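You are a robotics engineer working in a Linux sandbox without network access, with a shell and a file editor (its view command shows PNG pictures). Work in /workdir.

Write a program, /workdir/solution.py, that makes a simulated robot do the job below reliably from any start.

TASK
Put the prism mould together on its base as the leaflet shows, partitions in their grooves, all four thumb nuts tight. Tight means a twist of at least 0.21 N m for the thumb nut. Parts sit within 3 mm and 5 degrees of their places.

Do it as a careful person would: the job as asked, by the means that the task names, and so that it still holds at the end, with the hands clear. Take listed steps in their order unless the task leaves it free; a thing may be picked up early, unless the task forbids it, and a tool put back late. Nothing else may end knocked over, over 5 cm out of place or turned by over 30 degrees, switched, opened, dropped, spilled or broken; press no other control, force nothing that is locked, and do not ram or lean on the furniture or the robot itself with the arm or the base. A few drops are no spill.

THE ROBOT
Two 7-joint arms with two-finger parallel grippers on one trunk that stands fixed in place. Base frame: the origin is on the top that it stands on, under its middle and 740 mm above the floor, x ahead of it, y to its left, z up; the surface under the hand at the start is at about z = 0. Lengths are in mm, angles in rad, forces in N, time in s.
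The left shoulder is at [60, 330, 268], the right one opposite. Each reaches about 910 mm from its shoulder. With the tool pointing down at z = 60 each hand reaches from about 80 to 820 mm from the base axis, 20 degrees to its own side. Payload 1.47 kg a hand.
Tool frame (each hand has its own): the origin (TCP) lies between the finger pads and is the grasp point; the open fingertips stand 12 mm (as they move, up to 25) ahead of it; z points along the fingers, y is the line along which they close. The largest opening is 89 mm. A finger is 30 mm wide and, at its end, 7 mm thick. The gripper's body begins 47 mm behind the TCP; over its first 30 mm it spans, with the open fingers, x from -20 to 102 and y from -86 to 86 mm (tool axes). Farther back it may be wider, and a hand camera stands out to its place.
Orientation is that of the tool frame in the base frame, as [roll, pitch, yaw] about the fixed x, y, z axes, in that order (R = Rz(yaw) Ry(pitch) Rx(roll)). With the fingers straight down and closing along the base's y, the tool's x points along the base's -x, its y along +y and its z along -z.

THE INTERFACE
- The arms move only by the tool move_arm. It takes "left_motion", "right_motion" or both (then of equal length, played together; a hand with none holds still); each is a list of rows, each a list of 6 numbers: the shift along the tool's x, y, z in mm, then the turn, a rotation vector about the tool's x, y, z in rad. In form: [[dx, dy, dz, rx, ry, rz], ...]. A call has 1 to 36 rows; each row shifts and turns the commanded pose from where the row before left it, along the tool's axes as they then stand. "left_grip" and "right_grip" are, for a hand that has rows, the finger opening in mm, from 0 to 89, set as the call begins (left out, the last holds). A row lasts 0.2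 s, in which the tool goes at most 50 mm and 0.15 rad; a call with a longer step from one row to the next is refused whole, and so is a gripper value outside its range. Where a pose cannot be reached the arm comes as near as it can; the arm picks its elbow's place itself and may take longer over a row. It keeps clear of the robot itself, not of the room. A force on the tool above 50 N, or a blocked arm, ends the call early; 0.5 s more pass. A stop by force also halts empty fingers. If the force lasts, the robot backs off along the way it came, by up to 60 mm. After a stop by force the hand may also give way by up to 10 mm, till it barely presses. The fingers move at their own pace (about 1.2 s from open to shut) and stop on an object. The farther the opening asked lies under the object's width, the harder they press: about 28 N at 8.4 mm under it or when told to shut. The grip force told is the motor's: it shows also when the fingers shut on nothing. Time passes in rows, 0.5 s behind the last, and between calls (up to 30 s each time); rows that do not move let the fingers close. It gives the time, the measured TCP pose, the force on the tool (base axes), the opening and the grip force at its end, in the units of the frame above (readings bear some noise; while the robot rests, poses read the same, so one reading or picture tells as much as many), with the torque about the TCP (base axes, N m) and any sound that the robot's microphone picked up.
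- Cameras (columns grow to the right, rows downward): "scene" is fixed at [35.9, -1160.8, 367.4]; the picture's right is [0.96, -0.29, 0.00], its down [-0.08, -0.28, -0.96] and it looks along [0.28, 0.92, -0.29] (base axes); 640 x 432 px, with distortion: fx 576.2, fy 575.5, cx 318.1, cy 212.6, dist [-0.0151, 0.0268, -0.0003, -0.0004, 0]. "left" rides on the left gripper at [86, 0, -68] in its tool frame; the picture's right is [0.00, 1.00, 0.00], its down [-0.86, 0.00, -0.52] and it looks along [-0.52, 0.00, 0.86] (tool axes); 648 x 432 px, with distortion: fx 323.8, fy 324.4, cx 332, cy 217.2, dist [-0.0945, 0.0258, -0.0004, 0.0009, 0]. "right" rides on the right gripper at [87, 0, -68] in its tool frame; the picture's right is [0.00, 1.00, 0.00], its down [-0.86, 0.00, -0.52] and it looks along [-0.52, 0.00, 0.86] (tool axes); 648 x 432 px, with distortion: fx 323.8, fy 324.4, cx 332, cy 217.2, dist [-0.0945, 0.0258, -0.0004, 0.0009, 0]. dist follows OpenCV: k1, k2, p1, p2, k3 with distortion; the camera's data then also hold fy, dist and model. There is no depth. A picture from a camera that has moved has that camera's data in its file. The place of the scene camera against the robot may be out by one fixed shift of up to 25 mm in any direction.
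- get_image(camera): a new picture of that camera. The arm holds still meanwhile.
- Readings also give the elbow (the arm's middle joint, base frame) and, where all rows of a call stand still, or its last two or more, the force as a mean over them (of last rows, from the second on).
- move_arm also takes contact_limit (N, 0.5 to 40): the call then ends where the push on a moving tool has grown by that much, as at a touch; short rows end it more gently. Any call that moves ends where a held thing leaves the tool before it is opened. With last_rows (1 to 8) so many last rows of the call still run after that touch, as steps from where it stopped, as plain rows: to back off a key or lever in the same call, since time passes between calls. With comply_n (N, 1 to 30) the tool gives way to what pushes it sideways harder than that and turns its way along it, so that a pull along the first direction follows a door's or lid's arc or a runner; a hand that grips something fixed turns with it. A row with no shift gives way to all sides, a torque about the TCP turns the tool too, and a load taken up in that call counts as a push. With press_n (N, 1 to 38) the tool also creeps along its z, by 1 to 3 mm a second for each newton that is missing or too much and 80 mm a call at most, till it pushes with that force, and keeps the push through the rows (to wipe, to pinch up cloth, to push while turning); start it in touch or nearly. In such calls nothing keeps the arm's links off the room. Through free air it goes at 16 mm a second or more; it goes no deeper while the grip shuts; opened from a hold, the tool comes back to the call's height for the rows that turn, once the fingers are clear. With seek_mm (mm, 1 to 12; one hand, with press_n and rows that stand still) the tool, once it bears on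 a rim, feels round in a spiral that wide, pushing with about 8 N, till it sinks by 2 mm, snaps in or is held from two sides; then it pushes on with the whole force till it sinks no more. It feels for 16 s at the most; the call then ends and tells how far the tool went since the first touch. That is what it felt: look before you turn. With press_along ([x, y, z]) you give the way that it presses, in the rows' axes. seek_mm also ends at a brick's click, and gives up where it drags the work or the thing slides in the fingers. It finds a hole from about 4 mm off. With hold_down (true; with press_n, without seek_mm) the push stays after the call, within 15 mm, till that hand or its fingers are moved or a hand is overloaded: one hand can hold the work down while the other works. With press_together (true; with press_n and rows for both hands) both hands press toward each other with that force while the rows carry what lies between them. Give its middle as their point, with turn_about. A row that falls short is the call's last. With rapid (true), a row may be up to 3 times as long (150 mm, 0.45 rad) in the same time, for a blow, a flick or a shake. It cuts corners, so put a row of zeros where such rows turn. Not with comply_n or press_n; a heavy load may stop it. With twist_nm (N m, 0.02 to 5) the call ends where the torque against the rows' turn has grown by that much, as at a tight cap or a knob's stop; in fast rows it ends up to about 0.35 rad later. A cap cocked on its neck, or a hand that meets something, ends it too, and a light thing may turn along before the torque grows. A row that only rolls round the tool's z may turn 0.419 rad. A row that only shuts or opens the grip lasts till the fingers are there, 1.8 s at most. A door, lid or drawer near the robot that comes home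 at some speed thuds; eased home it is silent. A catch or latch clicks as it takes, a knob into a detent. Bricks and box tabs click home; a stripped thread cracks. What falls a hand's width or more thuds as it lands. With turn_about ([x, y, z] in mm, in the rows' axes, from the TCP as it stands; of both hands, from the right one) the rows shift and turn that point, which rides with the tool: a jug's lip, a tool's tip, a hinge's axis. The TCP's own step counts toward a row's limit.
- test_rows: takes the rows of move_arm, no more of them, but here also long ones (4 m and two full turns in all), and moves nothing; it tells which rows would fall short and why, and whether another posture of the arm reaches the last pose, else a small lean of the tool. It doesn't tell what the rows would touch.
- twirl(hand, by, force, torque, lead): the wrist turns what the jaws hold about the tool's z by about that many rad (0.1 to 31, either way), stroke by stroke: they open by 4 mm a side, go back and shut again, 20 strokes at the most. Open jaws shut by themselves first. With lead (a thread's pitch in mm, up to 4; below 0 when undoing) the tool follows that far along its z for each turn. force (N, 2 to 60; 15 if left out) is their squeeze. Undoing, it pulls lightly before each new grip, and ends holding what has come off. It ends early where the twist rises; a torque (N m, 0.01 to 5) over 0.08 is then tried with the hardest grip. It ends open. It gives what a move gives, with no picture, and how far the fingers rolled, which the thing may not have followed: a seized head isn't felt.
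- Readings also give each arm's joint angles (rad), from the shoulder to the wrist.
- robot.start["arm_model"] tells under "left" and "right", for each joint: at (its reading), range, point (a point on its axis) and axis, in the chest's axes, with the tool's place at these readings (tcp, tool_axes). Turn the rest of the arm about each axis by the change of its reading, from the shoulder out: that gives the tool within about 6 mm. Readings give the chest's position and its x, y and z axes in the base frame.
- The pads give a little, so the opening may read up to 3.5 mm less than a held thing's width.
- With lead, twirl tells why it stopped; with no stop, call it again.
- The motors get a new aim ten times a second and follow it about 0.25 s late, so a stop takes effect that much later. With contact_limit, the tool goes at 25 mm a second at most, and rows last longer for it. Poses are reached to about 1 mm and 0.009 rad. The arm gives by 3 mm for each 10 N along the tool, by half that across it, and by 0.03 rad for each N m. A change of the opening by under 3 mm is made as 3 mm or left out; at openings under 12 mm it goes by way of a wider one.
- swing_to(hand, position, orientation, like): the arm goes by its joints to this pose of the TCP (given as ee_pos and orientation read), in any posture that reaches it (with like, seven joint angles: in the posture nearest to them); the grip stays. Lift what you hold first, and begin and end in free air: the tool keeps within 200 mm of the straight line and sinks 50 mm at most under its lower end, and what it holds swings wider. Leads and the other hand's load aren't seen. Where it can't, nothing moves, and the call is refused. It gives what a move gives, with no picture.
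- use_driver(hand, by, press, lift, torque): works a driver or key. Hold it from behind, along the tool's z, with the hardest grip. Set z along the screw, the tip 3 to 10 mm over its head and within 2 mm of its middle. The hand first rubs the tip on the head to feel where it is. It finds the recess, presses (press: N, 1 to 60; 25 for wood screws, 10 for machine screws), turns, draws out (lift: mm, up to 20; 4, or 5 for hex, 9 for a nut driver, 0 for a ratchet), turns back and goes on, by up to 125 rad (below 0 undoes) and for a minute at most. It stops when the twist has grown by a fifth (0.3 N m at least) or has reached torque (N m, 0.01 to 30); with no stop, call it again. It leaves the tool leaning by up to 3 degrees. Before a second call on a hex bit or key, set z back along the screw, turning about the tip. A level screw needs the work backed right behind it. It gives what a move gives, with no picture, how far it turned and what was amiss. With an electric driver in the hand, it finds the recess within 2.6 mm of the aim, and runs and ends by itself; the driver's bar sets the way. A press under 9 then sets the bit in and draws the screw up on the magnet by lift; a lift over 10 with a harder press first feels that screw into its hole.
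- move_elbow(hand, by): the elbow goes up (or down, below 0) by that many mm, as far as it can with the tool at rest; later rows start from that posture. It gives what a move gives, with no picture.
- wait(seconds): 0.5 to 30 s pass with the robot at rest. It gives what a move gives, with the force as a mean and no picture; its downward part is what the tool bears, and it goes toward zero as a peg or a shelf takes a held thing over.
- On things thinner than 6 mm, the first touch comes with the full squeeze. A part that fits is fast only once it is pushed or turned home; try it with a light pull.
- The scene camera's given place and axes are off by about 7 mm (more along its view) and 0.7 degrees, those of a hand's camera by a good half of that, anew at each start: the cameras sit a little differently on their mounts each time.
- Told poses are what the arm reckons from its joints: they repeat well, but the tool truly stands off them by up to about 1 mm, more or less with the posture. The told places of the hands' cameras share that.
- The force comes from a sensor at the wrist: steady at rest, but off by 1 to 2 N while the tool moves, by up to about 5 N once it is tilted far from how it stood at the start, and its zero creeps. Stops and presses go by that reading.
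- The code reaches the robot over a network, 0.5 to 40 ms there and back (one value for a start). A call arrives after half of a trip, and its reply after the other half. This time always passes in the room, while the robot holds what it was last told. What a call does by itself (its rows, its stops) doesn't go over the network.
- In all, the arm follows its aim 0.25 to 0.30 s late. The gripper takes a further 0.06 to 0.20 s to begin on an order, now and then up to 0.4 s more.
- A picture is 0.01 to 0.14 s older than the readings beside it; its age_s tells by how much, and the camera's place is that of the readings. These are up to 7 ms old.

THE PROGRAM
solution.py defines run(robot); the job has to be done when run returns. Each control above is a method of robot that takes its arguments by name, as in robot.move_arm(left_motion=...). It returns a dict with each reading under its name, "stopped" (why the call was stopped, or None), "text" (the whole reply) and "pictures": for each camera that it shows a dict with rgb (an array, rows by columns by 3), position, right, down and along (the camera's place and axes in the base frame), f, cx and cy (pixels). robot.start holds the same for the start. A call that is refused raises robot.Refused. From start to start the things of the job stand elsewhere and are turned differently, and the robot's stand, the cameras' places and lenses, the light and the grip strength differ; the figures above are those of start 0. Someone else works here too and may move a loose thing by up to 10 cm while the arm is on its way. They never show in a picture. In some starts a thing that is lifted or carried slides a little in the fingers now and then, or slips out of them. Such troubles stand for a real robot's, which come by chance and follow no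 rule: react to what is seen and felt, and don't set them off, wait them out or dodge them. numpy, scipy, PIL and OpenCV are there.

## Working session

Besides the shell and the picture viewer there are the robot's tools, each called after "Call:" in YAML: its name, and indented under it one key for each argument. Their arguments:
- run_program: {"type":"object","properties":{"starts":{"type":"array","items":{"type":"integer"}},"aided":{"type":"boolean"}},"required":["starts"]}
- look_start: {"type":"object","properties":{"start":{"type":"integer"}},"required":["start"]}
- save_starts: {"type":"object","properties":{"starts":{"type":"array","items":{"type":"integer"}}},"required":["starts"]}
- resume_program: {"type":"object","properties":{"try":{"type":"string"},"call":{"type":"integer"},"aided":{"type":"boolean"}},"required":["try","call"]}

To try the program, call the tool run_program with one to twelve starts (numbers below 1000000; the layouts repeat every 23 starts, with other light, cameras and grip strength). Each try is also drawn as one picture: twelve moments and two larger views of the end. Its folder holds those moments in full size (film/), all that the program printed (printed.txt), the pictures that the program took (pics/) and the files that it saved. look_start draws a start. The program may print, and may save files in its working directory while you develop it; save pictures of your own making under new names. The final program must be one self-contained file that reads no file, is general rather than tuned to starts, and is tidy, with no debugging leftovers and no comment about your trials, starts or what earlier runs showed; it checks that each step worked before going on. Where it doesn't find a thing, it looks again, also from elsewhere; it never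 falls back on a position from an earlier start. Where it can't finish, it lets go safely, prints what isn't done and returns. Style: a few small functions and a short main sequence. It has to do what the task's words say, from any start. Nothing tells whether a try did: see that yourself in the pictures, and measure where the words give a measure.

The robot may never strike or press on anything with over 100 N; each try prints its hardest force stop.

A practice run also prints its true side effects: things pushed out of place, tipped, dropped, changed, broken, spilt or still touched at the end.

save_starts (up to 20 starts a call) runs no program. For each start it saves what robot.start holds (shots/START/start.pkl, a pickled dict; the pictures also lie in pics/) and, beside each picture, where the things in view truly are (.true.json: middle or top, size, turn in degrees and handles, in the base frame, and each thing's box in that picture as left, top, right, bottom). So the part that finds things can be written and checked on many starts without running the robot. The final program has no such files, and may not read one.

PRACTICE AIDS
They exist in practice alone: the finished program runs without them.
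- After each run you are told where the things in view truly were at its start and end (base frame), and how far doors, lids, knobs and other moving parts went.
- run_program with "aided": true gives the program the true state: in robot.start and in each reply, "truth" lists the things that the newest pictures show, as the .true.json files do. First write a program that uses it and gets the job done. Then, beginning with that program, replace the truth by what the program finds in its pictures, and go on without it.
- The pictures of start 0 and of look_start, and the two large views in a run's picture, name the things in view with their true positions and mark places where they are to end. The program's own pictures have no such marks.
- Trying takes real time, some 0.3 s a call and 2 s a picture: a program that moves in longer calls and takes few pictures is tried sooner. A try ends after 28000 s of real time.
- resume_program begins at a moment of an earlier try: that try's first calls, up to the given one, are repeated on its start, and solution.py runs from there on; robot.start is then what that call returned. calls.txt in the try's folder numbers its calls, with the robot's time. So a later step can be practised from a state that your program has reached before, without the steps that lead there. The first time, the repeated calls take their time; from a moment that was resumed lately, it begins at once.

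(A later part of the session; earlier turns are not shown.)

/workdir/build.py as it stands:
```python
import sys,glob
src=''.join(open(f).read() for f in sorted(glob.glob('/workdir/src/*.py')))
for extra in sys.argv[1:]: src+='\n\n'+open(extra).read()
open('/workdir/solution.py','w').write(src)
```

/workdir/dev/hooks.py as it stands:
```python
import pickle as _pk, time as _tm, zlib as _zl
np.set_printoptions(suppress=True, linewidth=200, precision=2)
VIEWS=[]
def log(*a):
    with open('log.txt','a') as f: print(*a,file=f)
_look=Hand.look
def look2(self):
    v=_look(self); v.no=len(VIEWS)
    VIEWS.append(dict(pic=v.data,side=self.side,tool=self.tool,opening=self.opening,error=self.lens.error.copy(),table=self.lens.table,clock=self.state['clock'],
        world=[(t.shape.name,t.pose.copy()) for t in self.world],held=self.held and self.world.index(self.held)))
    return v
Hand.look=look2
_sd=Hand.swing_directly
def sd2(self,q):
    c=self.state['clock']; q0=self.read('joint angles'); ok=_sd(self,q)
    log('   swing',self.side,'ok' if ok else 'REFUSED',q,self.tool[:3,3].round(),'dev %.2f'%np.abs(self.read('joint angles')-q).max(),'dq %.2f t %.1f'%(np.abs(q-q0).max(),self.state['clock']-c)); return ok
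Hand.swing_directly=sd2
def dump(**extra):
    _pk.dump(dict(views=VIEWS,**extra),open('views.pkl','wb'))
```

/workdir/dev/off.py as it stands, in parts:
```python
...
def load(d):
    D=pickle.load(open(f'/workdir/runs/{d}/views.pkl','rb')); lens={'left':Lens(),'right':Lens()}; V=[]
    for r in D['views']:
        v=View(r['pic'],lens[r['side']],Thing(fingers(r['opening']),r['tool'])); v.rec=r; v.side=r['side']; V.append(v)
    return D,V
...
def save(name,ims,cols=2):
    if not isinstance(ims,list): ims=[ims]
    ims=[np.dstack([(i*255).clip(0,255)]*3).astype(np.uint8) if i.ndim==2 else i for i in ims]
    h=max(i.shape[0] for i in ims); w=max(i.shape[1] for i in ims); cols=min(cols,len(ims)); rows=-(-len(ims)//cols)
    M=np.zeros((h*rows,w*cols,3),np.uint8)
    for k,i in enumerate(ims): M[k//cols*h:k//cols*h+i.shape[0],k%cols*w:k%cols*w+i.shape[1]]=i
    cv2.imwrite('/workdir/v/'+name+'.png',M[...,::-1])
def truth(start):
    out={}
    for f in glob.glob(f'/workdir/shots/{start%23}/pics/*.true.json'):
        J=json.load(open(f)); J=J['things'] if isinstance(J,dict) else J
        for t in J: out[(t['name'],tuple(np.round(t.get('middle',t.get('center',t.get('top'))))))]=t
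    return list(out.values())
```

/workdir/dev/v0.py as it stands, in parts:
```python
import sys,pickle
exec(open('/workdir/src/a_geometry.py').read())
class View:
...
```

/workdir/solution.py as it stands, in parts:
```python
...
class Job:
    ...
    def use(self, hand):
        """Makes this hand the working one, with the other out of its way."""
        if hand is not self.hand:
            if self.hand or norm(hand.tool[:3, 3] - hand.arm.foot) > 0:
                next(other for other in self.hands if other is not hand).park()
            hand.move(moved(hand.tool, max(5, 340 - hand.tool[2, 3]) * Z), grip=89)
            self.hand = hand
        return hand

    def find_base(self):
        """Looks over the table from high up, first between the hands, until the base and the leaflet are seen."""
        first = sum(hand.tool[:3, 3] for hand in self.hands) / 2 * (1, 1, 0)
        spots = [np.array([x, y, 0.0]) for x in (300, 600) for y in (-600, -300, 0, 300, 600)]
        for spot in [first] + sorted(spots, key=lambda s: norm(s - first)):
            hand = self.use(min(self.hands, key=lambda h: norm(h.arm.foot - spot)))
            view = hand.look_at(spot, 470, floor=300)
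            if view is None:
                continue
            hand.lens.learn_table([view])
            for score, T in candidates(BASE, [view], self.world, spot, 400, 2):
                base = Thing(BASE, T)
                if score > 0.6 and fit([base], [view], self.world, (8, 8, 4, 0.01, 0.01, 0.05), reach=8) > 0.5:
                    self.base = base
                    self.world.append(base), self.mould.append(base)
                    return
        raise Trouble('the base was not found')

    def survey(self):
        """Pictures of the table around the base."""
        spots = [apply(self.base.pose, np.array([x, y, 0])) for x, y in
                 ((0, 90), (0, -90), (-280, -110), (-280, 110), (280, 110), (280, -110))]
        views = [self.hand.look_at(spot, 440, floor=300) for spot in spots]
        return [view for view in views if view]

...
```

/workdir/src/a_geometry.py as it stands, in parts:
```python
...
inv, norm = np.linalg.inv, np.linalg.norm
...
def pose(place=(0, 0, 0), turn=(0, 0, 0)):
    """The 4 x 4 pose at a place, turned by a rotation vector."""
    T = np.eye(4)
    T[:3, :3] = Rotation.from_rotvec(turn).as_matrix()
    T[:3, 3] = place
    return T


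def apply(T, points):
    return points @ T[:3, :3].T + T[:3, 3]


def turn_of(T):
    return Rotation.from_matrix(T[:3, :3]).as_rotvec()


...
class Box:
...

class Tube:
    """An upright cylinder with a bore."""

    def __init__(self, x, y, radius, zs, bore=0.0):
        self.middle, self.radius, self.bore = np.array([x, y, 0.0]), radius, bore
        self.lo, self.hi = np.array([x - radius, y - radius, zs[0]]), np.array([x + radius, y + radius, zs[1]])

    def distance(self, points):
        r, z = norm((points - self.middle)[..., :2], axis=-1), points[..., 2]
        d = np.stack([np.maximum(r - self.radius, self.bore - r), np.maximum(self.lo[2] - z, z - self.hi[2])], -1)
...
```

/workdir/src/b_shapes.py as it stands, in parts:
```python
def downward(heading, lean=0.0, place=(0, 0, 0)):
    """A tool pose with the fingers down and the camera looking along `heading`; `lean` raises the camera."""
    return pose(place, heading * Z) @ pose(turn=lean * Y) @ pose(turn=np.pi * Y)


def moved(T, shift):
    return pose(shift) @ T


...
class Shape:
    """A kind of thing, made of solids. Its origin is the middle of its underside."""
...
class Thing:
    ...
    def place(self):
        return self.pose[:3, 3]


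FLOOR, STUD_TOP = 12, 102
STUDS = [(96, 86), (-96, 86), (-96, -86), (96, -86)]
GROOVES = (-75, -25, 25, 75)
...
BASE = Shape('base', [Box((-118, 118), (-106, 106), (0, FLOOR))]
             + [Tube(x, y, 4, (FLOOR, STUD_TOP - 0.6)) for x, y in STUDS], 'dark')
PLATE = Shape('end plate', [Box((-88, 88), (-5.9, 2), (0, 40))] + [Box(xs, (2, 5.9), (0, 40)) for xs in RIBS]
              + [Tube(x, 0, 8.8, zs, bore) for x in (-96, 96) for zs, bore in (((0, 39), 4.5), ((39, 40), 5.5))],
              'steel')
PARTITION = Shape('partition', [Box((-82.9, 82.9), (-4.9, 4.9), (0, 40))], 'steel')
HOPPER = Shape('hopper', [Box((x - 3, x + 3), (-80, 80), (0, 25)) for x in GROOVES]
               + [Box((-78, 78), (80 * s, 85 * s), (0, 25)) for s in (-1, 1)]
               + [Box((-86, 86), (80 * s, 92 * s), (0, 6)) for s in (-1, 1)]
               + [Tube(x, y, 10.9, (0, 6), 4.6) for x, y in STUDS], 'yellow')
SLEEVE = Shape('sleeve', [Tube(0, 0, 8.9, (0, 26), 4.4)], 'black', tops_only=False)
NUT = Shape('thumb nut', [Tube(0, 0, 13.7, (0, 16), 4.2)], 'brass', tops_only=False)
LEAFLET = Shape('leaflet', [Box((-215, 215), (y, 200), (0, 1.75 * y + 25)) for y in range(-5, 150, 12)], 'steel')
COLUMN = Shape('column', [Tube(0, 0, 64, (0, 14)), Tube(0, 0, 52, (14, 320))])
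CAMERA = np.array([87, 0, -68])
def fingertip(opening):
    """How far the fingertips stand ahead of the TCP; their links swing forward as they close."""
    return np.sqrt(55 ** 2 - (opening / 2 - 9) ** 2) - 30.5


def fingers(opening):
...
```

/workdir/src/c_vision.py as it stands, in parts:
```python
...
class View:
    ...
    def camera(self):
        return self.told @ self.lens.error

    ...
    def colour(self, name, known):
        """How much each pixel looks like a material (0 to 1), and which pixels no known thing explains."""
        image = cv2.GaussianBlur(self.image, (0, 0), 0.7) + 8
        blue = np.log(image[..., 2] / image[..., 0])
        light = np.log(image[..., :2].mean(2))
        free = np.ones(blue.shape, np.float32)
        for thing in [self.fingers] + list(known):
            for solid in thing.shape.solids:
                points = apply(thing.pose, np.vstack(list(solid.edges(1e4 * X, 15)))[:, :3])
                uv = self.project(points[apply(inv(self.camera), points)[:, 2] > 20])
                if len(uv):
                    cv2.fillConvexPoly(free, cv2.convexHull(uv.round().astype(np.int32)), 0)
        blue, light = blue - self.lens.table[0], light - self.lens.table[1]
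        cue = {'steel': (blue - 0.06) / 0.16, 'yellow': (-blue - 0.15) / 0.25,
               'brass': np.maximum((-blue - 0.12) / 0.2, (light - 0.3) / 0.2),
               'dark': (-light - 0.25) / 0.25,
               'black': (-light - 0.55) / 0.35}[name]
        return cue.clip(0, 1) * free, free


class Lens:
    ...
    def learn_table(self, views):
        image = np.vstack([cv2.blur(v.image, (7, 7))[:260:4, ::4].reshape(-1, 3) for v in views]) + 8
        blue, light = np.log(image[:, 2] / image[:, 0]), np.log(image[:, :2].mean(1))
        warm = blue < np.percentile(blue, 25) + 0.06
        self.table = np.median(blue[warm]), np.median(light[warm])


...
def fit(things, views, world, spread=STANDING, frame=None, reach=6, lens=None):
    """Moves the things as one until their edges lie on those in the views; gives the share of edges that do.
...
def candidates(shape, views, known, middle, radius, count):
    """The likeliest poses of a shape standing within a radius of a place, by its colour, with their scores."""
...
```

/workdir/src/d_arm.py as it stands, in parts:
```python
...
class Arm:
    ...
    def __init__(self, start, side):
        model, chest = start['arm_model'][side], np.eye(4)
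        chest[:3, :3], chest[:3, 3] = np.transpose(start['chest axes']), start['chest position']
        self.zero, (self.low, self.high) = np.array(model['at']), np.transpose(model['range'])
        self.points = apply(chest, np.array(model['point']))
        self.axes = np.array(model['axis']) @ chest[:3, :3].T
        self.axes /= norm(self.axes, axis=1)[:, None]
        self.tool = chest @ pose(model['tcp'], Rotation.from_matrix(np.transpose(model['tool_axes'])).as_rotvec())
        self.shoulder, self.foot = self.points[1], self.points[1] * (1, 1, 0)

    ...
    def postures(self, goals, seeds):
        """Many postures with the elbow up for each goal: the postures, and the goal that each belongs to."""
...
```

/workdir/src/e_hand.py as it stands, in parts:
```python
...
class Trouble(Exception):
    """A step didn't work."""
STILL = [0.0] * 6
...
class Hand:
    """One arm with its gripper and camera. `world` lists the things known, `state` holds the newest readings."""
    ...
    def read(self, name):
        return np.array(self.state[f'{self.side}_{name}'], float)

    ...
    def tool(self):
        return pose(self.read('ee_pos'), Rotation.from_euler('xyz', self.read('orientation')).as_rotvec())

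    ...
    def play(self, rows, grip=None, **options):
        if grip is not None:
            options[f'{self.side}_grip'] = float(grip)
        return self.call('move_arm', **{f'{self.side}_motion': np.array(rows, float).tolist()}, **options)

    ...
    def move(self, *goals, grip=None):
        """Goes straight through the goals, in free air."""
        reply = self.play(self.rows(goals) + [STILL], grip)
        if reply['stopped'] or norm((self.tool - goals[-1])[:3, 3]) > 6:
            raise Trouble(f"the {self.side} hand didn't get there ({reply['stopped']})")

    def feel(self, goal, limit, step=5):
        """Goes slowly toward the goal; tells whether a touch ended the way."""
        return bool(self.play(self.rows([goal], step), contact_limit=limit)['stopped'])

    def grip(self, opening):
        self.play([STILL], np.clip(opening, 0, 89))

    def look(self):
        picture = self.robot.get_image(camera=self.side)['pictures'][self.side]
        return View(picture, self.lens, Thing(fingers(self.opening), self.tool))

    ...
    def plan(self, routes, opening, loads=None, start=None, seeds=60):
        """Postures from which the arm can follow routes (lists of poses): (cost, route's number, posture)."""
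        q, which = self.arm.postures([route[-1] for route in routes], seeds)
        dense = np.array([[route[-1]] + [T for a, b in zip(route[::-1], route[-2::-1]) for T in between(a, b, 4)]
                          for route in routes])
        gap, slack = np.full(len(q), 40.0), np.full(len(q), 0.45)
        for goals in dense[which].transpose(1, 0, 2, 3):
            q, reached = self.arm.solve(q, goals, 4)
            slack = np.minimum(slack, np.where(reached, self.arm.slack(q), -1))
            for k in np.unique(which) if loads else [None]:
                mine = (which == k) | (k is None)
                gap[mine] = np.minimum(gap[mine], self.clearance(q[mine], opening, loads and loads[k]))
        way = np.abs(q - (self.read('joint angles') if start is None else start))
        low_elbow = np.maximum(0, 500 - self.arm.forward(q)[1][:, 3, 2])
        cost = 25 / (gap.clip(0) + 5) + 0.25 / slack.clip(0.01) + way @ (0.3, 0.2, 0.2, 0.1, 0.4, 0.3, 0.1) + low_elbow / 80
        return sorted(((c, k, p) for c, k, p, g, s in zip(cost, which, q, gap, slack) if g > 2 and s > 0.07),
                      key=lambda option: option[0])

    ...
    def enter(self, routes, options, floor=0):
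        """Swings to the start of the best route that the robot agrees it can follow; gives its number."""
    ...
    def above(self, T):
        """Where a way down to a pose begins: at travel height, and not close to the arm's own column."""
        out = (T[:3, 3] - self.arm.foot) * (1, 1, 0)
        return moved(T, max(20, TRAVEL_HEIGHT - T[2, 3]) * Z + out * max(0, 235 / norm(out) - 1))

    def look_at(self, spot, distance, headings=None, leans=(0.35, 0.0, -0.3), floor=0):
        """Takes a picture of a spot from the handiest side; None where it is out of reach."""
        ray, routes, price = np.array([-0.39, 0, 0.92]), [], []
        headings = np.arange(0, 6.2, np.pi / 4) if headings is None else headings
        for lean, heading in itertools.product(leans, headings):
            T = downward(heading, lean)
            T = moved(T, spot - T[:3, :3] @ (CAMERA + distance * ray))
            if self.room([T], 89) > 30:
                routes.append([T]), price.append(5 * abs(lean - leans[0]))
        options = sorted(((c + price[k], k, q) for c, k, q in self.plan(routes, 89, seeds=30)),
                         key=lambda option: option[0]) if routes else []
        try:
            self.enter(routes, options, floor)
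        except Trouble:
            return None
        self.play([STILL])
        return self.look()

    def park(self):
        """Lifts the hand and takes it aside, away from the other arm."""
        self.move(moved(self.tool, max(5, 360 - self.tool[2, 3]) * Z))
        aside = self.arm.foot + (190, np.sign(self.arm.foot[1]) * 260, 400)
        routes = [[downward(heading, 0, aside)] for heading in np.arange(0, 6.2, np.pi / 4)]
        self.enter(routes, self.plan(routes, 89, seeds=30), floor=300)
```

```bash
cd /workdir && python3 - <<'EOF'
p='dev/off.py'; s=open(p).read()
s=s[:s.index('def truth(')]+'''def truth(start):
    out={}
    for f in glob.glob(f'/workdir/shots/{start%23}/pics/*.true.json'):
        for t in json.load(open(f))['things']: out[(t['name'],tuple(t['centre']))]=t
    return list(out.values())
def calibrated(d):
    D,V=load(d); lens=V[-1].lens; base=Thing(BASE,D['base']); lens.learn_table(V)
    base.pose=pose(base.place*(1,1,0),turn_of(base.pose)*Z)
    for reach in (10,4): fit([base],V,[base],(8,8,1,.0003,.0003,.05),reach=reach,lens=lens)
    world=[Thing(COLUMN,pose((60,y,0))) for y in (330,-330)]+[Thing(COLUMN,pose()),base]
    return D,V,base,world
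'''
open(p,'w').write(s)
p='src/b_shapes.py'; s=open(p).read()
s=s.replace("for x, y in STUDS], 'dark')","for x, y in STUDS], 'dark', tops_only=False)")
open(p,'w').write(s)
EOF
cat > t9.py <<'EOF'
exec(open('dev/off.py').read())
ims=[]
for s in (0,13,20):
    D,V,base,world=calibrated(f'010_start{s}')
    print(base.place)
    for v in (V[0],V[3]):
        g=np.log(v.image.mean(2)+8); e=np.hypot(cv2.Sobel(g,-1,1,0),cv2.Sobel(g,-1,0,1))/8
        busy=cv2.GaussianBlur(np.clip((e-0.02)/0.03,0,1),(0,0),5)
        ims+=[v.data['rgb'],v.colour('steel',world)[0],busy*3]
save('a',[cv2.resize(i,None,fx=.6,fy=.6,interpolation=cv2.INTER_AREA) for i in ims],3)
EOF
python3 t9.py
```

```text
[ 309.83 -320.52    1.38]
[529.64  89.42   1.03]
[ 309.68 -369.09    2.6 ]
```

View /workdir/v/a.png

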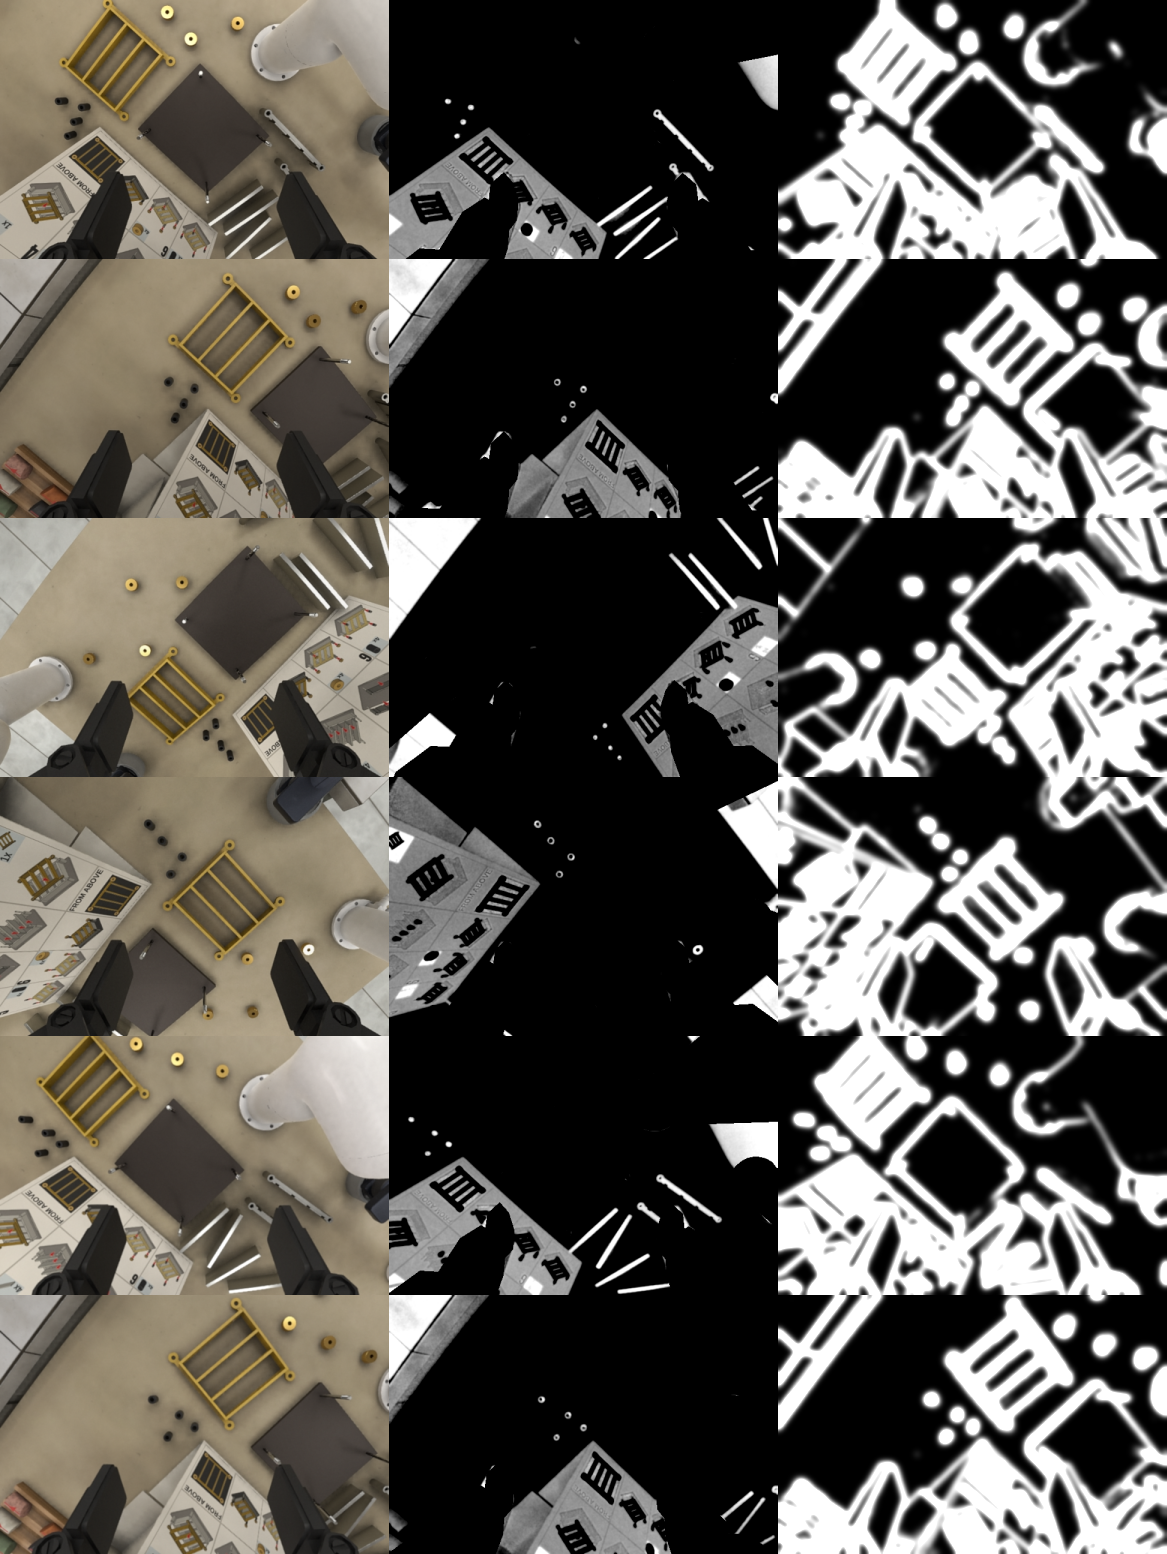

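```bash
cd /workdir && python3 - <<'EOF'
p='src/a_geometry.py'; s=open(p).read()
s=s.replace('''class Tube:
''','''class Board:
    """A thin board that leans back, with the middle of its lower edge near the origin."""

    def __init__(self, width, height, slope):
        self.box, self.stance = Box((-width / 2, width / 2), (0, height), (-3, 0)), pose(5 * Z, slope * X)
        self.face = apply(self.stance, np.mgrid[-width / 2:width / 2:30j, 0:height:22j, :1].reshape(3, -1).T)
        self.lo, self.hi = self.face.min(0) - 3, self.face.max(0) + 3

    def distance(self, points):
        return self.box.distance(apply(inv(self.stance), points))

    def crossed(self, points, rays):
        return self.box.crossed(apply(inv(self.stance), points), rays @ self.stance[:3, :3])

    def edges(self, eye, spacing):
        for e in self.box.edges(eye, 2 * spacing):
            yield np.c_[apply(self.stance, e[:, :3]), e[:, 3:] @ self.stance[:3, :3].T]


class Tube:
''')
open(p,'w').write(s)
p='src/b_shapes.py'; s=open(p).read()
i=s.index("LEAFLET = "); j=s.index("COLUMN = ")
s=s[:i]+"LEAFLET = Shape('leaflet', [Board(420, 300, np.pi / 3)], 'paper', tops_only=False)\nLEAFLET.cloud = LEAFLET.solids[0].face\n"+s[j:]
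open(p,'w').write(s)
p='src/c_vision.py'; s=open(p).read()
s=s.replace("'steel': (blue - 0.06) / 0.16,","'paper': (blue - 0.04) / 0.08, 'steel': (blue - 0.08) / 0.16,")
open(p,'w').write(s)
EOF
cat > t9.py <<'EOF'
exec(open('dev/off.py').read())
names={LEAFLET:'leaflet',HOPPER:'filling hopper',PLATE:'grooved end plate',PARTITION:'mould partition',SLEEVE:'spacer sleeve',NUT:'thumb nut'}
for s in (0,13,5,11,17,20,8):
    D,V,base,world=calibrated(f'010_start{s}'); TR=truth(s); S=[V[k] for k in D['marks']['survey']]+[V[0]]
    print('==',s)
    for shape,n in ((LEAFLET,1),(HOPPER,1),(PLATE,2),(PARTITION,4),(SLEEVE,4),(NUT,4)):
        t=time.time(); C=candidates(shape,S,world,base.place,400 if shape is LEAFLET else 560,n+2); out=[]; found=[]
        for sc,T in C:
            best=None
            for flip in ((0,1) if shape is PLATE else (0,)):
                th=Thing(shape,moved(T,base.place[2]*Z)@pose(turn=flip*np.pi*Z)); sh=fit([th],S,world,reach=12 if shape is LEAFLET else 3)
                out_s='%.2f'%sh if best is None else '%.2f/%.2f'%(best[0],sh)
                if best is None or sh>best[0]: best=(sh,th)
            sh,th=best; mid=apply(th.pose,np.array([0,88,0])) if shape is LEAFLET else th.place
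            d=min([norm(mid[:2]-x['centre'][:2]) for x in TR if x['name']==names[shape]]+[999])
            out.append('%.2f %s d%.1f'%(sc,out_s,d)); found.append(th)
        world+=found[:n]
        print('  ',shape.name,'%.1fs'%(time.time()-t),' | '.join(out))
EOF
python3 t9.py
```

```text
== 0
   leaflet 1.1s 0.79 0.98 d8.9 | 0.66 0.98 d8.8 | 0.66 0.22 d36.8
   hopper 3.8s 0.48 0.99 d1.5
   end plate 3.7s 0.61 0.88/0.74 d0.8 | 0.60 0.79/0.92 d1.1 | 0.49 0.42/0.39 d166.5 | 0.47 0.47/0.45 d147.9
   partition 2.5s 0.61 0.95 d1.2 | 0.59 0.95 d1.4 | 0.56 0.95 d0.9 | 0.56 0.97 d1.5 | 0.38 0.05 d525.0 | 0.35 0.20 d533.0
   sleeve 0.7s 0.84 0.87 d2.2 | 0.80 0.37 d306.8 | 0.79 0.84 d1.9 | 0.76 0.85 d1.9 | 0.74 0.85 d0.9 | 0.65 0.19 d505.0
   thumb nut 0.6s 0.86 0.89 d1.1 | 0.72 0.91 d1.1 | 0.69 0.86 d0.7 | 0.64 0.82 d0.7
== 13
   leaflet 0.9s 0.73 0.95 d8.1 | 0.63 0.05 d687.5 | 0.60 0.22 d29.1
   hopper 3.5s 0.42 1.00 d0.3
   end plate 3.4s 0.61 0.85/0.67 d1.1 | 0.52 0.76/0.90 d0.4 | 0.48 0.34/0.35 d229.8 | 0.48 0.35/0.39 d160.1
   partition 2.3s 0.63 0.68 d1.5 | 0.60 0.94 d0.7 | 0.59 0.78 d1.4 | 0.58 0.93 d0.5 | 0.38 0.51 d443.0 | 0.35 0.49 d487.2
   sleeve 0.6s 0.74 0.21 d315.6 | 0.72 0.19 d308.6 | 0.70 0.86 d0.8 | 0.69 0.86 d0.7 | 0.68 0.85 d1.1 | 0.68 0.87 d0.5
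   thumb nut 0.6s 0.67 0.90 d0.5 | 0.64 0.79 d0.7 | 0.61 0.83 d1.1 | 0.60 0.86 d0.3
== 5
   leaflet 1.0s 0.82 0.97 d9.4 | 0.70 0.97 d9.4 | 0.69 0.25 d41.1
   hopper 3.7s 0.48 0.99 d0.9
   end plate 3.7s 0.60 0.89/0.75 d1.1 | 0.55 0.74/0.88 d0.4 | 0.49 0.46/0.38 d156.6 | 0.47 0.45/0.40 d139.6
   partition 2.5s 0.63 0.96 d0.4 | 0.59 0.98 d0.3 | 0.54 0.96 d1.2 | 0.53 0.97 d1.3 | 0.40 0.00 d598.2 | 0.39 0.52 d443.9
   sleeve 0.6s 0.82 0.81 d1.2 | 0.78 0.85 d0.7 | 0.72 0.79 d0.7 | 0.71 0.79 d1.0 | 0.68 0.48 d231.8 | 0.67 0.29 d506.8
   thumb nut 0.6s 0.86 0.91 d0.7 | 0.77 0.90 d0.5 | 0.75 1.00 d0.7 | 0.70 0.83 d0.2 | 0.30 0.28 d599.9
== 11
   leaflet 1.0s 0.78 0.99 d8.5 | 0.70 0.18 d34.8 | 0.63 0.21 d43.9
   hopper 3.6s 0.45 0.99 d0.4
   end plate 3.5s 0.58 0.86/0.72 d0.7 | 0.57 0.70/0.86 d0.4 | 0.53 0.41/0.43 d209.8 | 0.49 0.44/0.41 d123.2
   partition 2.4s 0.64 0.95 d1.0 | 0.64 0.94 d0.3 | 0.62 0.91 d0.7 | 0.61 0.91 d0.3 | 0.47 0.00 d553.1 | 0.37 0.08 d462.1
   sleeve 0.7s 0.73 0.81 d0.9 | 0.72 0.81 d0.6 | 0.69 0.83 d0.2 | 0.68 0.19 d527.0 | 0.67 0.84 d0.9 | 0.59 0.10 d500.9
   thumb nut 0.5s 0.75 0.86 d0.1 | 0.72 0.84 d0.8 | 0.71 0.88 d0.3 | 0.71 0.84 d0.7
== 17
   leaflet 0.9s 0.82 0.96 d999.0 | 0.72 0.22 d999.0 | 0.68 0.21 d999.0
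   hopper 3.5s 0.45 0.98 d1.4
   end plate 3.4s 0.57 0.77/0.91 d999.0 | 0.56 0.89/0.76 d999.0 | 0.47 0.37/0.36 d999.0 | 0.46 0.39/0.41 d999.0
   partition 2.2s 0.60 0.99 d1.6 | 0.60 0.99 d1.3 | 0.56 0.98 d0.6 | 0.55 0.95 d0.9 | 0.45 0.02 d540.2 | 0.37 0.14 d487.6
   sleeve 0.6s 0.75 0.85 d0.9 | 0.74 0.31 d287.3 | 0.71 0.91 d1.4 | 0.71 0.89 d1.2 | 0.69 0.88 d0.8 | 0.49 0.25 d194.0
   thumb nut 0.5s 0.87 0.91 d1.7 | 0.73 0.83 d1.1 | 0.59 0.92 d1.3 | 0.59 0.85 d1.4
== 20
   leaflet 0.8s 0.78 0.96 d999.0 | 0.69 0.16 d999.0 | 0.65 0.16 d999.0
   hopper 3.2s 0.46 0.98 d1.3
   end plate 3.1s 0.63 0.89/0.76 d1.2 | 0.59 0.73/0.88 d0.2 | 0.52 0.43/0.42 d194.7 | 0.52 0.44/0.40 d177.3
   partition 2.1s 0.66 0.95 d1.4 | 0.66 0.86 d1.0 | 0.63 0.91 d1.0 | 0.59 0.90 d1.2 | 0.47 0.00 d557.6 | 0.37 0.44 d444.5
   sleeve 0.6s 0.70 0.71 d1.6 | 0.69 0.75 d1.7 | 0.68 0.75 d1.7 | 0.68 0.73 d2.1 | 0.66 0.11 d442.3 | 0.65 0.21 d338.0
   thumb nut 0.5s 0.86 0.91 d0.9 | 0.74 0.74 d0.6 | 0.74 0.78 d1.3 | 0.71 0.74 d1.3 | 0.29 0.25 d461.0
== 8
   leaflet 0.9s 0.73 0.94 d999.0 | 0.71 0.21 d999.0 | 0.64 0.17 d999.0
   hopper 3.1s 0.43 1.00 d1.7
   end plate 3.1s 0.62 0.91/0.77 d1.3 | 0.61 0.72/0.88 d0.9 | 0.52 0.43/0.43 d181.1 | 0.51 0.42/0.41 d134.6
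   partition 2.1s 0.67 0.98 d0.9 | 0.65 0.90 d0.4 | 0.61 0.89 d0.9 | 0.57 0.85 d0.3 | 0.47 0.02 d557.0 | 0.38 0.11 d493.7
   sleeve 0.6s 0.73 0.78 d1.4 | 0.72 0.82 d1.4 | 0.68 0.82 d1.2 | 0.67 0.83 d1.6 | 0.64 0.17 d466.9 | 0.64 0.55 d179.5
   thumb nut 0.5s 0.83 0.90 d1.6 | 0.74 0.82 d1.7 | 0.73 0.75 d1.9 | 0.70 0.89 d1.9
```

```bash
cd /workdir && cat >> src/c_vision.py <<'EOF'


def detect(shape, views, world, middle, radius, count):
    """Up to `count` things of a shape that stand near a place and that the known things don't explain."""
    found = []
    for _, T in candidates(shape, views, world, middle, radius, count + 6):
        for yaw in (0, np.pi)[:1 + (shape is PLATE)]:
            thing = Thing(shape, moved(T, middle[2] * Z) @ pose(turn=yaw * Z))
            reach = max(3.0, 1500 / norm(views[0].camera[:3, 3] - thing.place)) * (1 + 2 * (shape is LEAFLET))
            found.append((fit([thing], views, world, reach=reach), thing))
    things = []
    for share, thing in sorted(found, key=lambda f: -f[0]):
        if share > 0.6 and len(things) < count and all(overlap(thing, other) < 2 for other in world + things):
            things.append(thing)
    return things


def overlap(a, b):
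    """How deep two things would lie in each other."""
    points = np.vstack([a.shape.cloud, 0.7 * a.shape.cloud + 0.15 * a.shape.height * Z])
    return -b.shape.distance(apply(inv(b.pose) @ a.pose, points)).min()
EOF
cat > src/f_job.py <<'EOF'


# ---------------------------------------------------------------- the job

ALL_ROUND = np.arange(0, 6.2, np.pi / 6)

# For each part: its width between the pads, how deep the fingertips go, and the tool's headings and leans.
GRASPS = {PLATE: (12, 24, (0, np.pi), (0.25, 0.4)),
          PARTITION: (10, 24, (0, np.pi), (0.22, 0.4)),
          HOPPER: (56, 19, (-np.pi / 2, np.pi / 2), (0.15, 0.35, -0.1)),
          SLEEVE: (18, 13, ALL_ROUND, (0, 0.25)),
          NUT: (28, 13, ALL_ROUND, (0,))}
TURNS = {PLATE: [0], PARTITION: [0, np.pi], HOPPER: [0, np.pi], SLEEVE: ALL_ROUND, NUT: ALL_ROUND}
SEATS = ([(PLATE, pose((0, 86 * s, FLOOR), (s > 0) * np.pi * Z)) for s in (1, -1)]
         + [(PARTITION, pose((x, 0, FLOOR), np.pi / 2 * Z)) for x in GROOVES]
         + [(HOPPER, pose(52 * Z))]
         + [(shape, pose((x, y, z))) for shape, z in ((SLEEVE, 58), (NUT, 84)) for x, y in STUDS])


def grasps(shape):
    """Ways to hold a part: a price, and the tool's pose in the part's frame."""
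    width, depth, headings, leans = GRASPS[shape]
    return [(3 * k, downward(heading, lean, (shape.height - depth) * Z) @ pose(-fingertip(width) * Z))
            for k, lean in enumerate(leans) for heading in headings]


def entry(shape):
    """The height over the base at which a part begins to go into its place."""
    return FLOOR + PLATE.height if shape is PARTITION else STUD_TOP


def cheapest(options):
    return sorted(options, key=lambda option: option[0])


class Job:
    def __init__(self, robot):
        state, self.world = dict(robot.start), []
        self.hands = [Hand(robot, side, state, self.world) for side in ('left', 'right')]
        self.world += [Thing(COLUMN, pose(hand.arm.foot)) for hand in self.hands] + [Thing(COLUMN, pose())]
        self.hand, self.base, self.mould = None, None, []

    def loose(self, shape):
        return [thing for thing in self.world if thing.shape is shape and thing not in self.mould]

    def use(self, hand):
        """Makes this hand the working one, with the other out of its way."""
        if hand is not self.hand:
            next(other for other in self.hands if other is not hand).park()
            hand.move(moved(hand.tool, max(5, 340 - hand.tool[2, 3]) * Z), grip=89)
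            self.hand = hand
        return hand

    def find_base(self):
        """Looks over the table from high up, first between the hands, until the base is seen."""
        first = sum(hand.tool[:3, 3] for hand in self.hands) / 2 * (1, 1, 0)
        spots = [np.array([x, y, 0.0]) for x in (300, 600) for y in (-600, -300, 0, 300, 600)]
        for spot in [first] + sorted(spots, key=lambda s: norm(s - first)):
            hand = self.use(min(self.hands, key=lambda h: norm(h.arm.foot - spot)))
            view = hand.look_at(spot, 470, floor=300)
            if view is None:
                continue
            hand.lens.learn_table([view])
            for score, T in candidates(BASE, [view], self.world, spot, 400, 2):
                base = Thing(BASE, T)
                if score > 0.5 and fit([base], [view], self.world, (8, 8, 4, 3e-4, 3e-4, 0.05), reach=8) > 0.5:
                    self.base = base
                    self.world.append(base), self.mould.append(base)
                    return
        raise Trouble('the base was not found')

    def survey(self):
        """Pictures of the table around the base."""
        spots = [apply(self.base.pose, np.array([x, y, 0])) for x, y in
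                 ((0, 90), (0, -90), (-280, -110), (-280, 110), (280, 110), (280, -110))]
        views = [self.hand.look_at(spot, 440, floor=300) for spot in spots]
        return [view for view in views if view]

    def calibrate(self, views):
        self.hand.lens.learn_table(views)
        for reach in (10, 4):
            fit([self.base], views, self.world, (8, 8, 2, 3e-4, 3e-4, 0.05), reach=reach, lens=self.hand.lens)

    def get_bearings(self):
        self.find_base()
        hand = self.use(min(self.hands, key=lambda h: norm(h.arm.foot - self.base.place)))
        views = self.survey()
        self.calibrate(views)
        self.world += detect(LEAFLET, views, self.world, self.base.place, 450, 1)
        first = np.arctan2(hand.tool[1, 0], hand.tool[0, 0]) + np.pi
        close = [hand.look_at(self.base.place, 330, first + turn + np.array([0, -0.3, 0.3]), leans)
                 for turn, leans in ((0, (0.6, 0.3)), (1.57, (0.1, 0.4)), (3.14, (0.5, 0.2)), (4.71, (0.1, 0.4)))]
        self.calibrate(views + [view for view in close if view])
        for shape, count in ((HOPPER, 1), (PLATE, 2), (PARTITION, 4), (SLEEVE, 4), (NUT, 4)):
            self.world += detect(shape, views, self.world, self.base.place, 560, count)

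    def seat_routes(self, shape, seat, hold):
        """Ways down to a seat for a part that is held so: (price, route)."""
        hand, routes = self.hand, []
        for turn in TURNS[shape]:
            T = self.base.pose @ seat @ pose(turn=turn * Z) @ inv(hold)
            hover = moved(T, (entry(shape) - seat[2, 3] + 14) * Z)
            room = hand.room([T, hover], GRASPS[shape][0] + 8, without=hand.held)
            if room > 1.5:
                routes.append((12 / room, [hand.above(hover), hover, T]))
        return routes

    def choose(self, shape, seat):
        """The handiest loose part for a seat, with the ways to take it: (cost, part, route, posture)."""
        hand, (width, *_), picks, onward = self.hand, GRASPS[shape], [], {}
        for price, grasp in grasps(shape):
            key = round(grasp[2, 0], 2) if shape in (SLEEVE, NUT) else len(onward)
            if key not in onward:
                routes = self.seat_routes(shape, seat, inv(grasp))
                options = hand.plan([r for _, r in routes], width, [(shape, inv(grasp))] * len(routes))
                onward[key] = min([routes[k][0] + cost for cost, k, _ in options], default=np.inf)
            for thing in self.loose(shape) if onward[key] < np.inf else []:
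                T = thing.pose @ grasp
                hover = moved(T, 65 * Z)
                room = min(hand.room([T, moved(T, 30 * Z)], width + 14, without=thing), hand.room([hover], 89) - 5)
                if room > 2:
                    picks.append((price + onward[key] + 12 / room, thing, grasp, [hand.above(hover), hover, T]))
        options = hand.plan([p[3] for p in picks], width + 14, [(shape, inv(p[2])) for p in picks])
        return picks, cheapest((cost + picks[k][0], k, q) for cost, k, q in options)

    def pick(self, shape, seat):
        hand, width = self.hand, GRASPS[shape][0]
        picks, options = self.choose(shape, seat)
        _, thing, grasp, route = picks[hand.enter([p[3] for p in picks], options)]
        hand.move(route[1], grip=89)
        before = thing.pose
        share = fit([thing], [hand.look()], self.world, reach=8)
        note('hover', shape.name, share, before, thing.pose)
        if share < 0.55:
            raise Trouble(f'the {shape.name} is not where it was')
        if shape in (SLEEVE, NUT):
            thing.pose = moved(before, thing.place - before[:3, 3])
        T = thing.pose @ grasp
        hand.grip(width + 14)
        hand.move(moved(T, 30 * Z))
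        if hand.feel(T, 6):
            raise Trouble(f'the fingers met something on the way to the {shape.name}')
        empty = hand.read('wrist_force')
        hand.grip(0)
        hand.held, hand.hold = thing, inv(hand.tool) @ thing.pose
        note('gripped', hand.opening, hand.read('grip_force'), empty, hand.read('wrist_force'), hand.tool, T)
        if abs(hand.opening - width + 1.5) > 3.5:
            raise Trouble(f'the fingers missed the {shape.name}')
        hand.move(route[1], route[0])
        note('lifted', hand.opening, hand.read('wrist_force'), hand.read('moment'))
        self.see_held(hand.look())
        return thing

    def see_held(self, view):
        """Finds how the part sits in the fingers."""
        hand = self.hand
        before = hand.held.pose
        share = fit([hand.held], [view], [hand.held], (3, 1, 1, 0.01, 0.02, 0.02), hand.tool, reach=8)
        note('held', share, before, hand.held.pose)
        hand.hold = inv(hand.tool) @ hand.held.pose

    def see_mould(self, view):
        before = self.base.pose
        share = fit(self.mould, [view], self.world, (1.5, 1.5, 0.5, 3e-4, 3e-4, 0.004), reach=4)
        note('mould', share, before, self.base.pose)
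        for plate in self.mould[1:3] if len(self.mould) < 7 else []:
            before = plate.pose
            share = fit([plate], [view], self.world, (0.4, 0.2, 0.1, 1e-4, 1e-4, 0.002), reach=2.5)
            note('  plate', share, before, plate.pose)

    def target(self, shape, seat):
        """Where a part has to go: by the base, or for a partition by the grooves as they stand."""
        T = self.base.pose @ seat
        if shape is PARTITION:
            ends = [min((apply(inv(T) @ plate.pose, np.array([x, 3, 0])) for x in GROOVES), key=lambda p: abs(p[1]))
                    for plate in self.mould[1:3]]
            T = T @ pose((ends[0] + ends[1]) / 2 * (1, 1, 0), (ends[0] - ends[1])[1] / (ends[0] - ends[1])[0] * Z)
        return T

    def put(self, seat):
        hand, thing = self.hand, self.hand.held
        shape, width = thing.shape, GRASPS[thing.shape][0]
        routes = self.seat_routes(shape, seat, hand.hold)
        options = hand.plan([r for _, r in routes], width, [hand.load] * len(routes))
        route = routes[hand.enter([r for _, r in routes], cheapest((c + routes[k][0], k, q) for c, k, q in options))][1]
        hand.move(route[1])
        turn = pose(turn=turn_of(inv(self.base.pose @ seat) @ route[2] @ hand.hold)[2] * Z)
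        depth = entry(shape) - seat[2, 3]
        for gap in (8, 3):
            view = hand.look()
            self.see_held(view), self.see_mould(view)
            T = self.target(shape, seat) @ turn @ inv(hand.hold)
            note('aim', hand.tool, moved(T, (depth + gap) * Z))
            hand.move(moved(T, (depth + gap) * Z))
        note('aimed', hand.tool, moved(T, (depth + gap) * Z), hand.read('wrist_force'))
        for attempt in range(3):
            touched = hand.feel(moved(T, -3 * Z), 6)
            note('felt', touched, hand.tool, T, hand.read('wrist_force'), hand.read('moment'), hand.state['text'][:200])
            hand.look()
            if (hand.tool - T)[2, 3] < 2 or shape is NUT:
                break
            reply = hand.play([STILL] * 2, press_n=10, seek_mm=3, press_along=(-hand.tool[2, :3]).tolist())
            note('seek', hand.tool, T, hand.read('wrist_force'), reply['text'][:400])
            T = moved(hand.tool, (T - hand.tool)[2, 3] * Z)
        else:
            raise Trouble(f"the {shape.name} doesn't go into its place")
        if shape is NUT:
            return
        hand.held = None
        hand.grip(width + 8)
        hand.move(moved(hand.tool, 35 * Z))
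        hand.move(moved(hand.tool, 35 * Z), grip=89)
        thing.pose = self.target(shape, seat) @ turn
        view = hand.look()
        self.see_mould(view)
        before = thing.pose
        share = fit([thing], [view], self.world, (1, 1, 0.3, 0.002, 0.002, 0.005), reach=4)
        note('placed', share, before, thing.pose)
        self.mould.append(thing)
        hand.move(hand.above(hand.tool))
EOF
python3 - <<'EOF'
p='/workdir/src/e_hand.py'; s=open(p).read()
s=s.replace('''        q, which = self.arm.postures([route[-1] for route in routes], seeds)
''','''        if not routes:
            return []
        q, which = self.arm.postures([route[-1] for route in routes], seeds)
        if not len(q):
            return []
''')
s=s.replace("key=lambda option: option[0]) if routes else []","key=lambda option: option[0])")
open(p,'w').write(s)
EOF
cat >> dev/hooks.py <<'EOF'
def note(*a):
    out=[]; a=list(a)
    while a:
        x=a.pop(0)
        if getattr(x,'shape',None)==(4,4) and a and getattr(a[0],'shape',None)==(4,4):
            y=a.pop(0); d=inv(x)@y; out.append('D%s r%s'%(np.round(d[:3,3],2),np.round(turn_of(d)*1000,1)))
        elif isinstance(x,(float,np.floating)): out.append('%.2f'%x)
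        else: out.append(str(x))
    log('[v%d c%d]'%(len(VIEWS)-1,CALLS[0]),*out)
CALLS=[0]
def counted(robot):
    class R:
        def __getattr__(s,n):
            f=getattr(robot,n)
            if n in ('start','Refused'): return f
            def g(*a,**k):
                CALLS[0]+=1; return f(*a,**k)
            return g
    return R()
def snapshot(job,name):
    _pk.dump(dict(call=CALLS[0],world=[(t.shape.name,t.pose) for t in job.world],mould=[job.world.index(t) for t in job.mould],
       side=job.hand.side,lens=[(h.lens.error,h.lens.table) for h in job.hands],held=job.hand.held and job.world.index(job.hand.held),hold=job.hand.hold,
       start={k:v for k,v in job.hand.robot.start.items() if k!='pictures'}),open('snap_%s.pkl'%name,'wb'))
    log('#### snapshot',name,'call',CALLS[0],'clock',job.hand.state['clock'])
def restore(robot,path):
    S=_pk.load(open(path,'rb')); SH={s.name:s for s in globals().values() if isinstance(s,Shape)}
    for k,v in S['start'].items(): robot.start.setdefault(k,v)
    now=dict(robot.start); 
    for k in ('arm_model','chest axes','chest position'): robot.start[k]=S['start'][k]
    job=Job(robot); job.world[:]=[Thing(SH[n],T) for n,T in S['world']]; job.mould=[job.world[k] for k in S['mould']]; job.base=job.mould[0]
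    for h,(e,t) in zip(job.hands,S['lens']): h.lens.error,h.lens.table=e,t
    job.hand=[h for h in job.hands if h.side==S['side']][0]
    if S['held']: job.hand.held,job.hand.hold=job.world[S['held']],S['hold']
    CALLS[0]=S['call']; job.hand.play([STILL])
    return job
EOF
cat > dev/run_a.py <<'EOF'
def run(robot):
    job=Job(counted(robot)); t=_tm.time()
    try:
        job.get_bearings(); print([(t.shape.name[:3],*t.place[:2].round().astype(int).tolist()) for t in job.world[3:]])
        for k,(shape,seat) in enumerate(SEATS[:12]):
            snapshot(job,str(k))
            job.pick(shape,seat); job.put(seat); print(shape.name,'%.0f'%(_tm.time()-t),end='; ')
        snapshot(job,'nut')
    except Trouble as e: print('TROUBLE',e)
    finally: dump()
EOF
python3 build.py dev/hooks.py dev/run_a.py && python3 -c "import solution"
```

```text
(no output)
```

Call:
run_program:
  starts: [5]

```text
start 5: the program ran to its end; ended at 192 s after 110 calls; force stops 0; side effects: pm wall2 is still touched; picture: runs/011_start5/film.png
truly, at the start (base frame, mm): grooved end plate middle [161.0, -52.0, 20.0], turned -89.0 degrees; grooved end plate middle [231.0, 1.0, 20.0], turned 77.0 degrees; mould partition middle [390.0, 72.0, 20.0], turned -90.0 degrees; mould partition middle [454.0, 27.0, 20.0], turned -93.0 degrees; mould partition middle [362.0, -15.0, 20.0], turned -83.0 degrees; mould partition middle [382.0, -64.0, 20.0], turned -95.0 degrees; filling hopper middle [332.0, -518.0, 13.0], turned -91.0 degrees; spacer sleeve middle [475.0, -503.0, 13.0], turned -93.0 degrees; spacer sleeve middle [467.0, -558.0, 13.0], turned -105.0 degrees; spacer sleeve middle [546.0, -593.0, 13.0], turned -64.0 degrees; spacer sleeve middle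 [567.0, -495.0, 13.0], turned -96.0 degrees; thumb nut middle [140.0, -432.0, 8.0], turned -98.0 degrees; thumb nut middle [160.0, -512.0, 8.0], turned -76.0 degrees; thumb nut middle [132.0, -583.0, 8.0], turned -97.0 degrees; thumb nut middle [68.0, -542.0, 8.0], turned -53.0 degrees; leaflet middle [579.0, -250.0, 133.0], turned -90.0 degrees
truly, at the end (base frame, mm): grooved end plate middle [397.0, -270.0, 35.0], turned 90.0 degrees; grooved end plate middle [224.0, -271.0, 35.0], turned -90.0 degrees; mould partition middle [390.0, 72.0, 20.0], turned -90.0 degrees; mould partition middle [454.0, 27.0, 20.0], turned -93.0 degrees; mould partition middle [301.0, -341.0, 56.0], turned 97.0 degrees; mould partition middle [382.0, -64.0, 20.0], turned -95.0 degrees; filling hopper middle [332.0, -518.0, 13.0], turned -91.0 degrees; spacer sleeve middle [475.0, -503.0, 13.0], turned -93.0 degrees; spacer sleeve middle [467.0, -558.0, 13.0], turned -105.0 degrees; spacer sleeve middle [546.0, -593.0, 13.0], turned -64.0 degrees; spacer sleeve middle [567.0, -495.0, 13.0], turned -96.0 degrees; thumb nut middle [140.0, -432.0, 8.0], turned -98.0 degrees; thumb nut middle [160.0, -512.0, 8.0], turned -76.0 degrees; mould base middle [310.0, -270.0, 51.0], turned -90.0 degrees; leaflet middle [579.0, -250.0, 133.0], turned -90.0 degrees; tie bolt middle [360.0, 393.0, 98.0], turned -90.0 degrees
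[('bas', 310, -270), ('lea', 482, -250), ('hop', 331, -518), ('end', 230, 1), ('end', 161, -52), ('par', 362, -15), ('par', 382, -64), ('par', 389, 71), ('par', 453, 26), ('sle', 566, -495), ('sle', 545, -593), ('sle', 466, -557), ('sle', 474, -503), ('thu', 132, -583), ('thu', 160, -512), ('thu', 69, -542), ('thu', 140, -432)]
end plate 93; end plate 124; TROUBLE the partition doesn't go into its place
```

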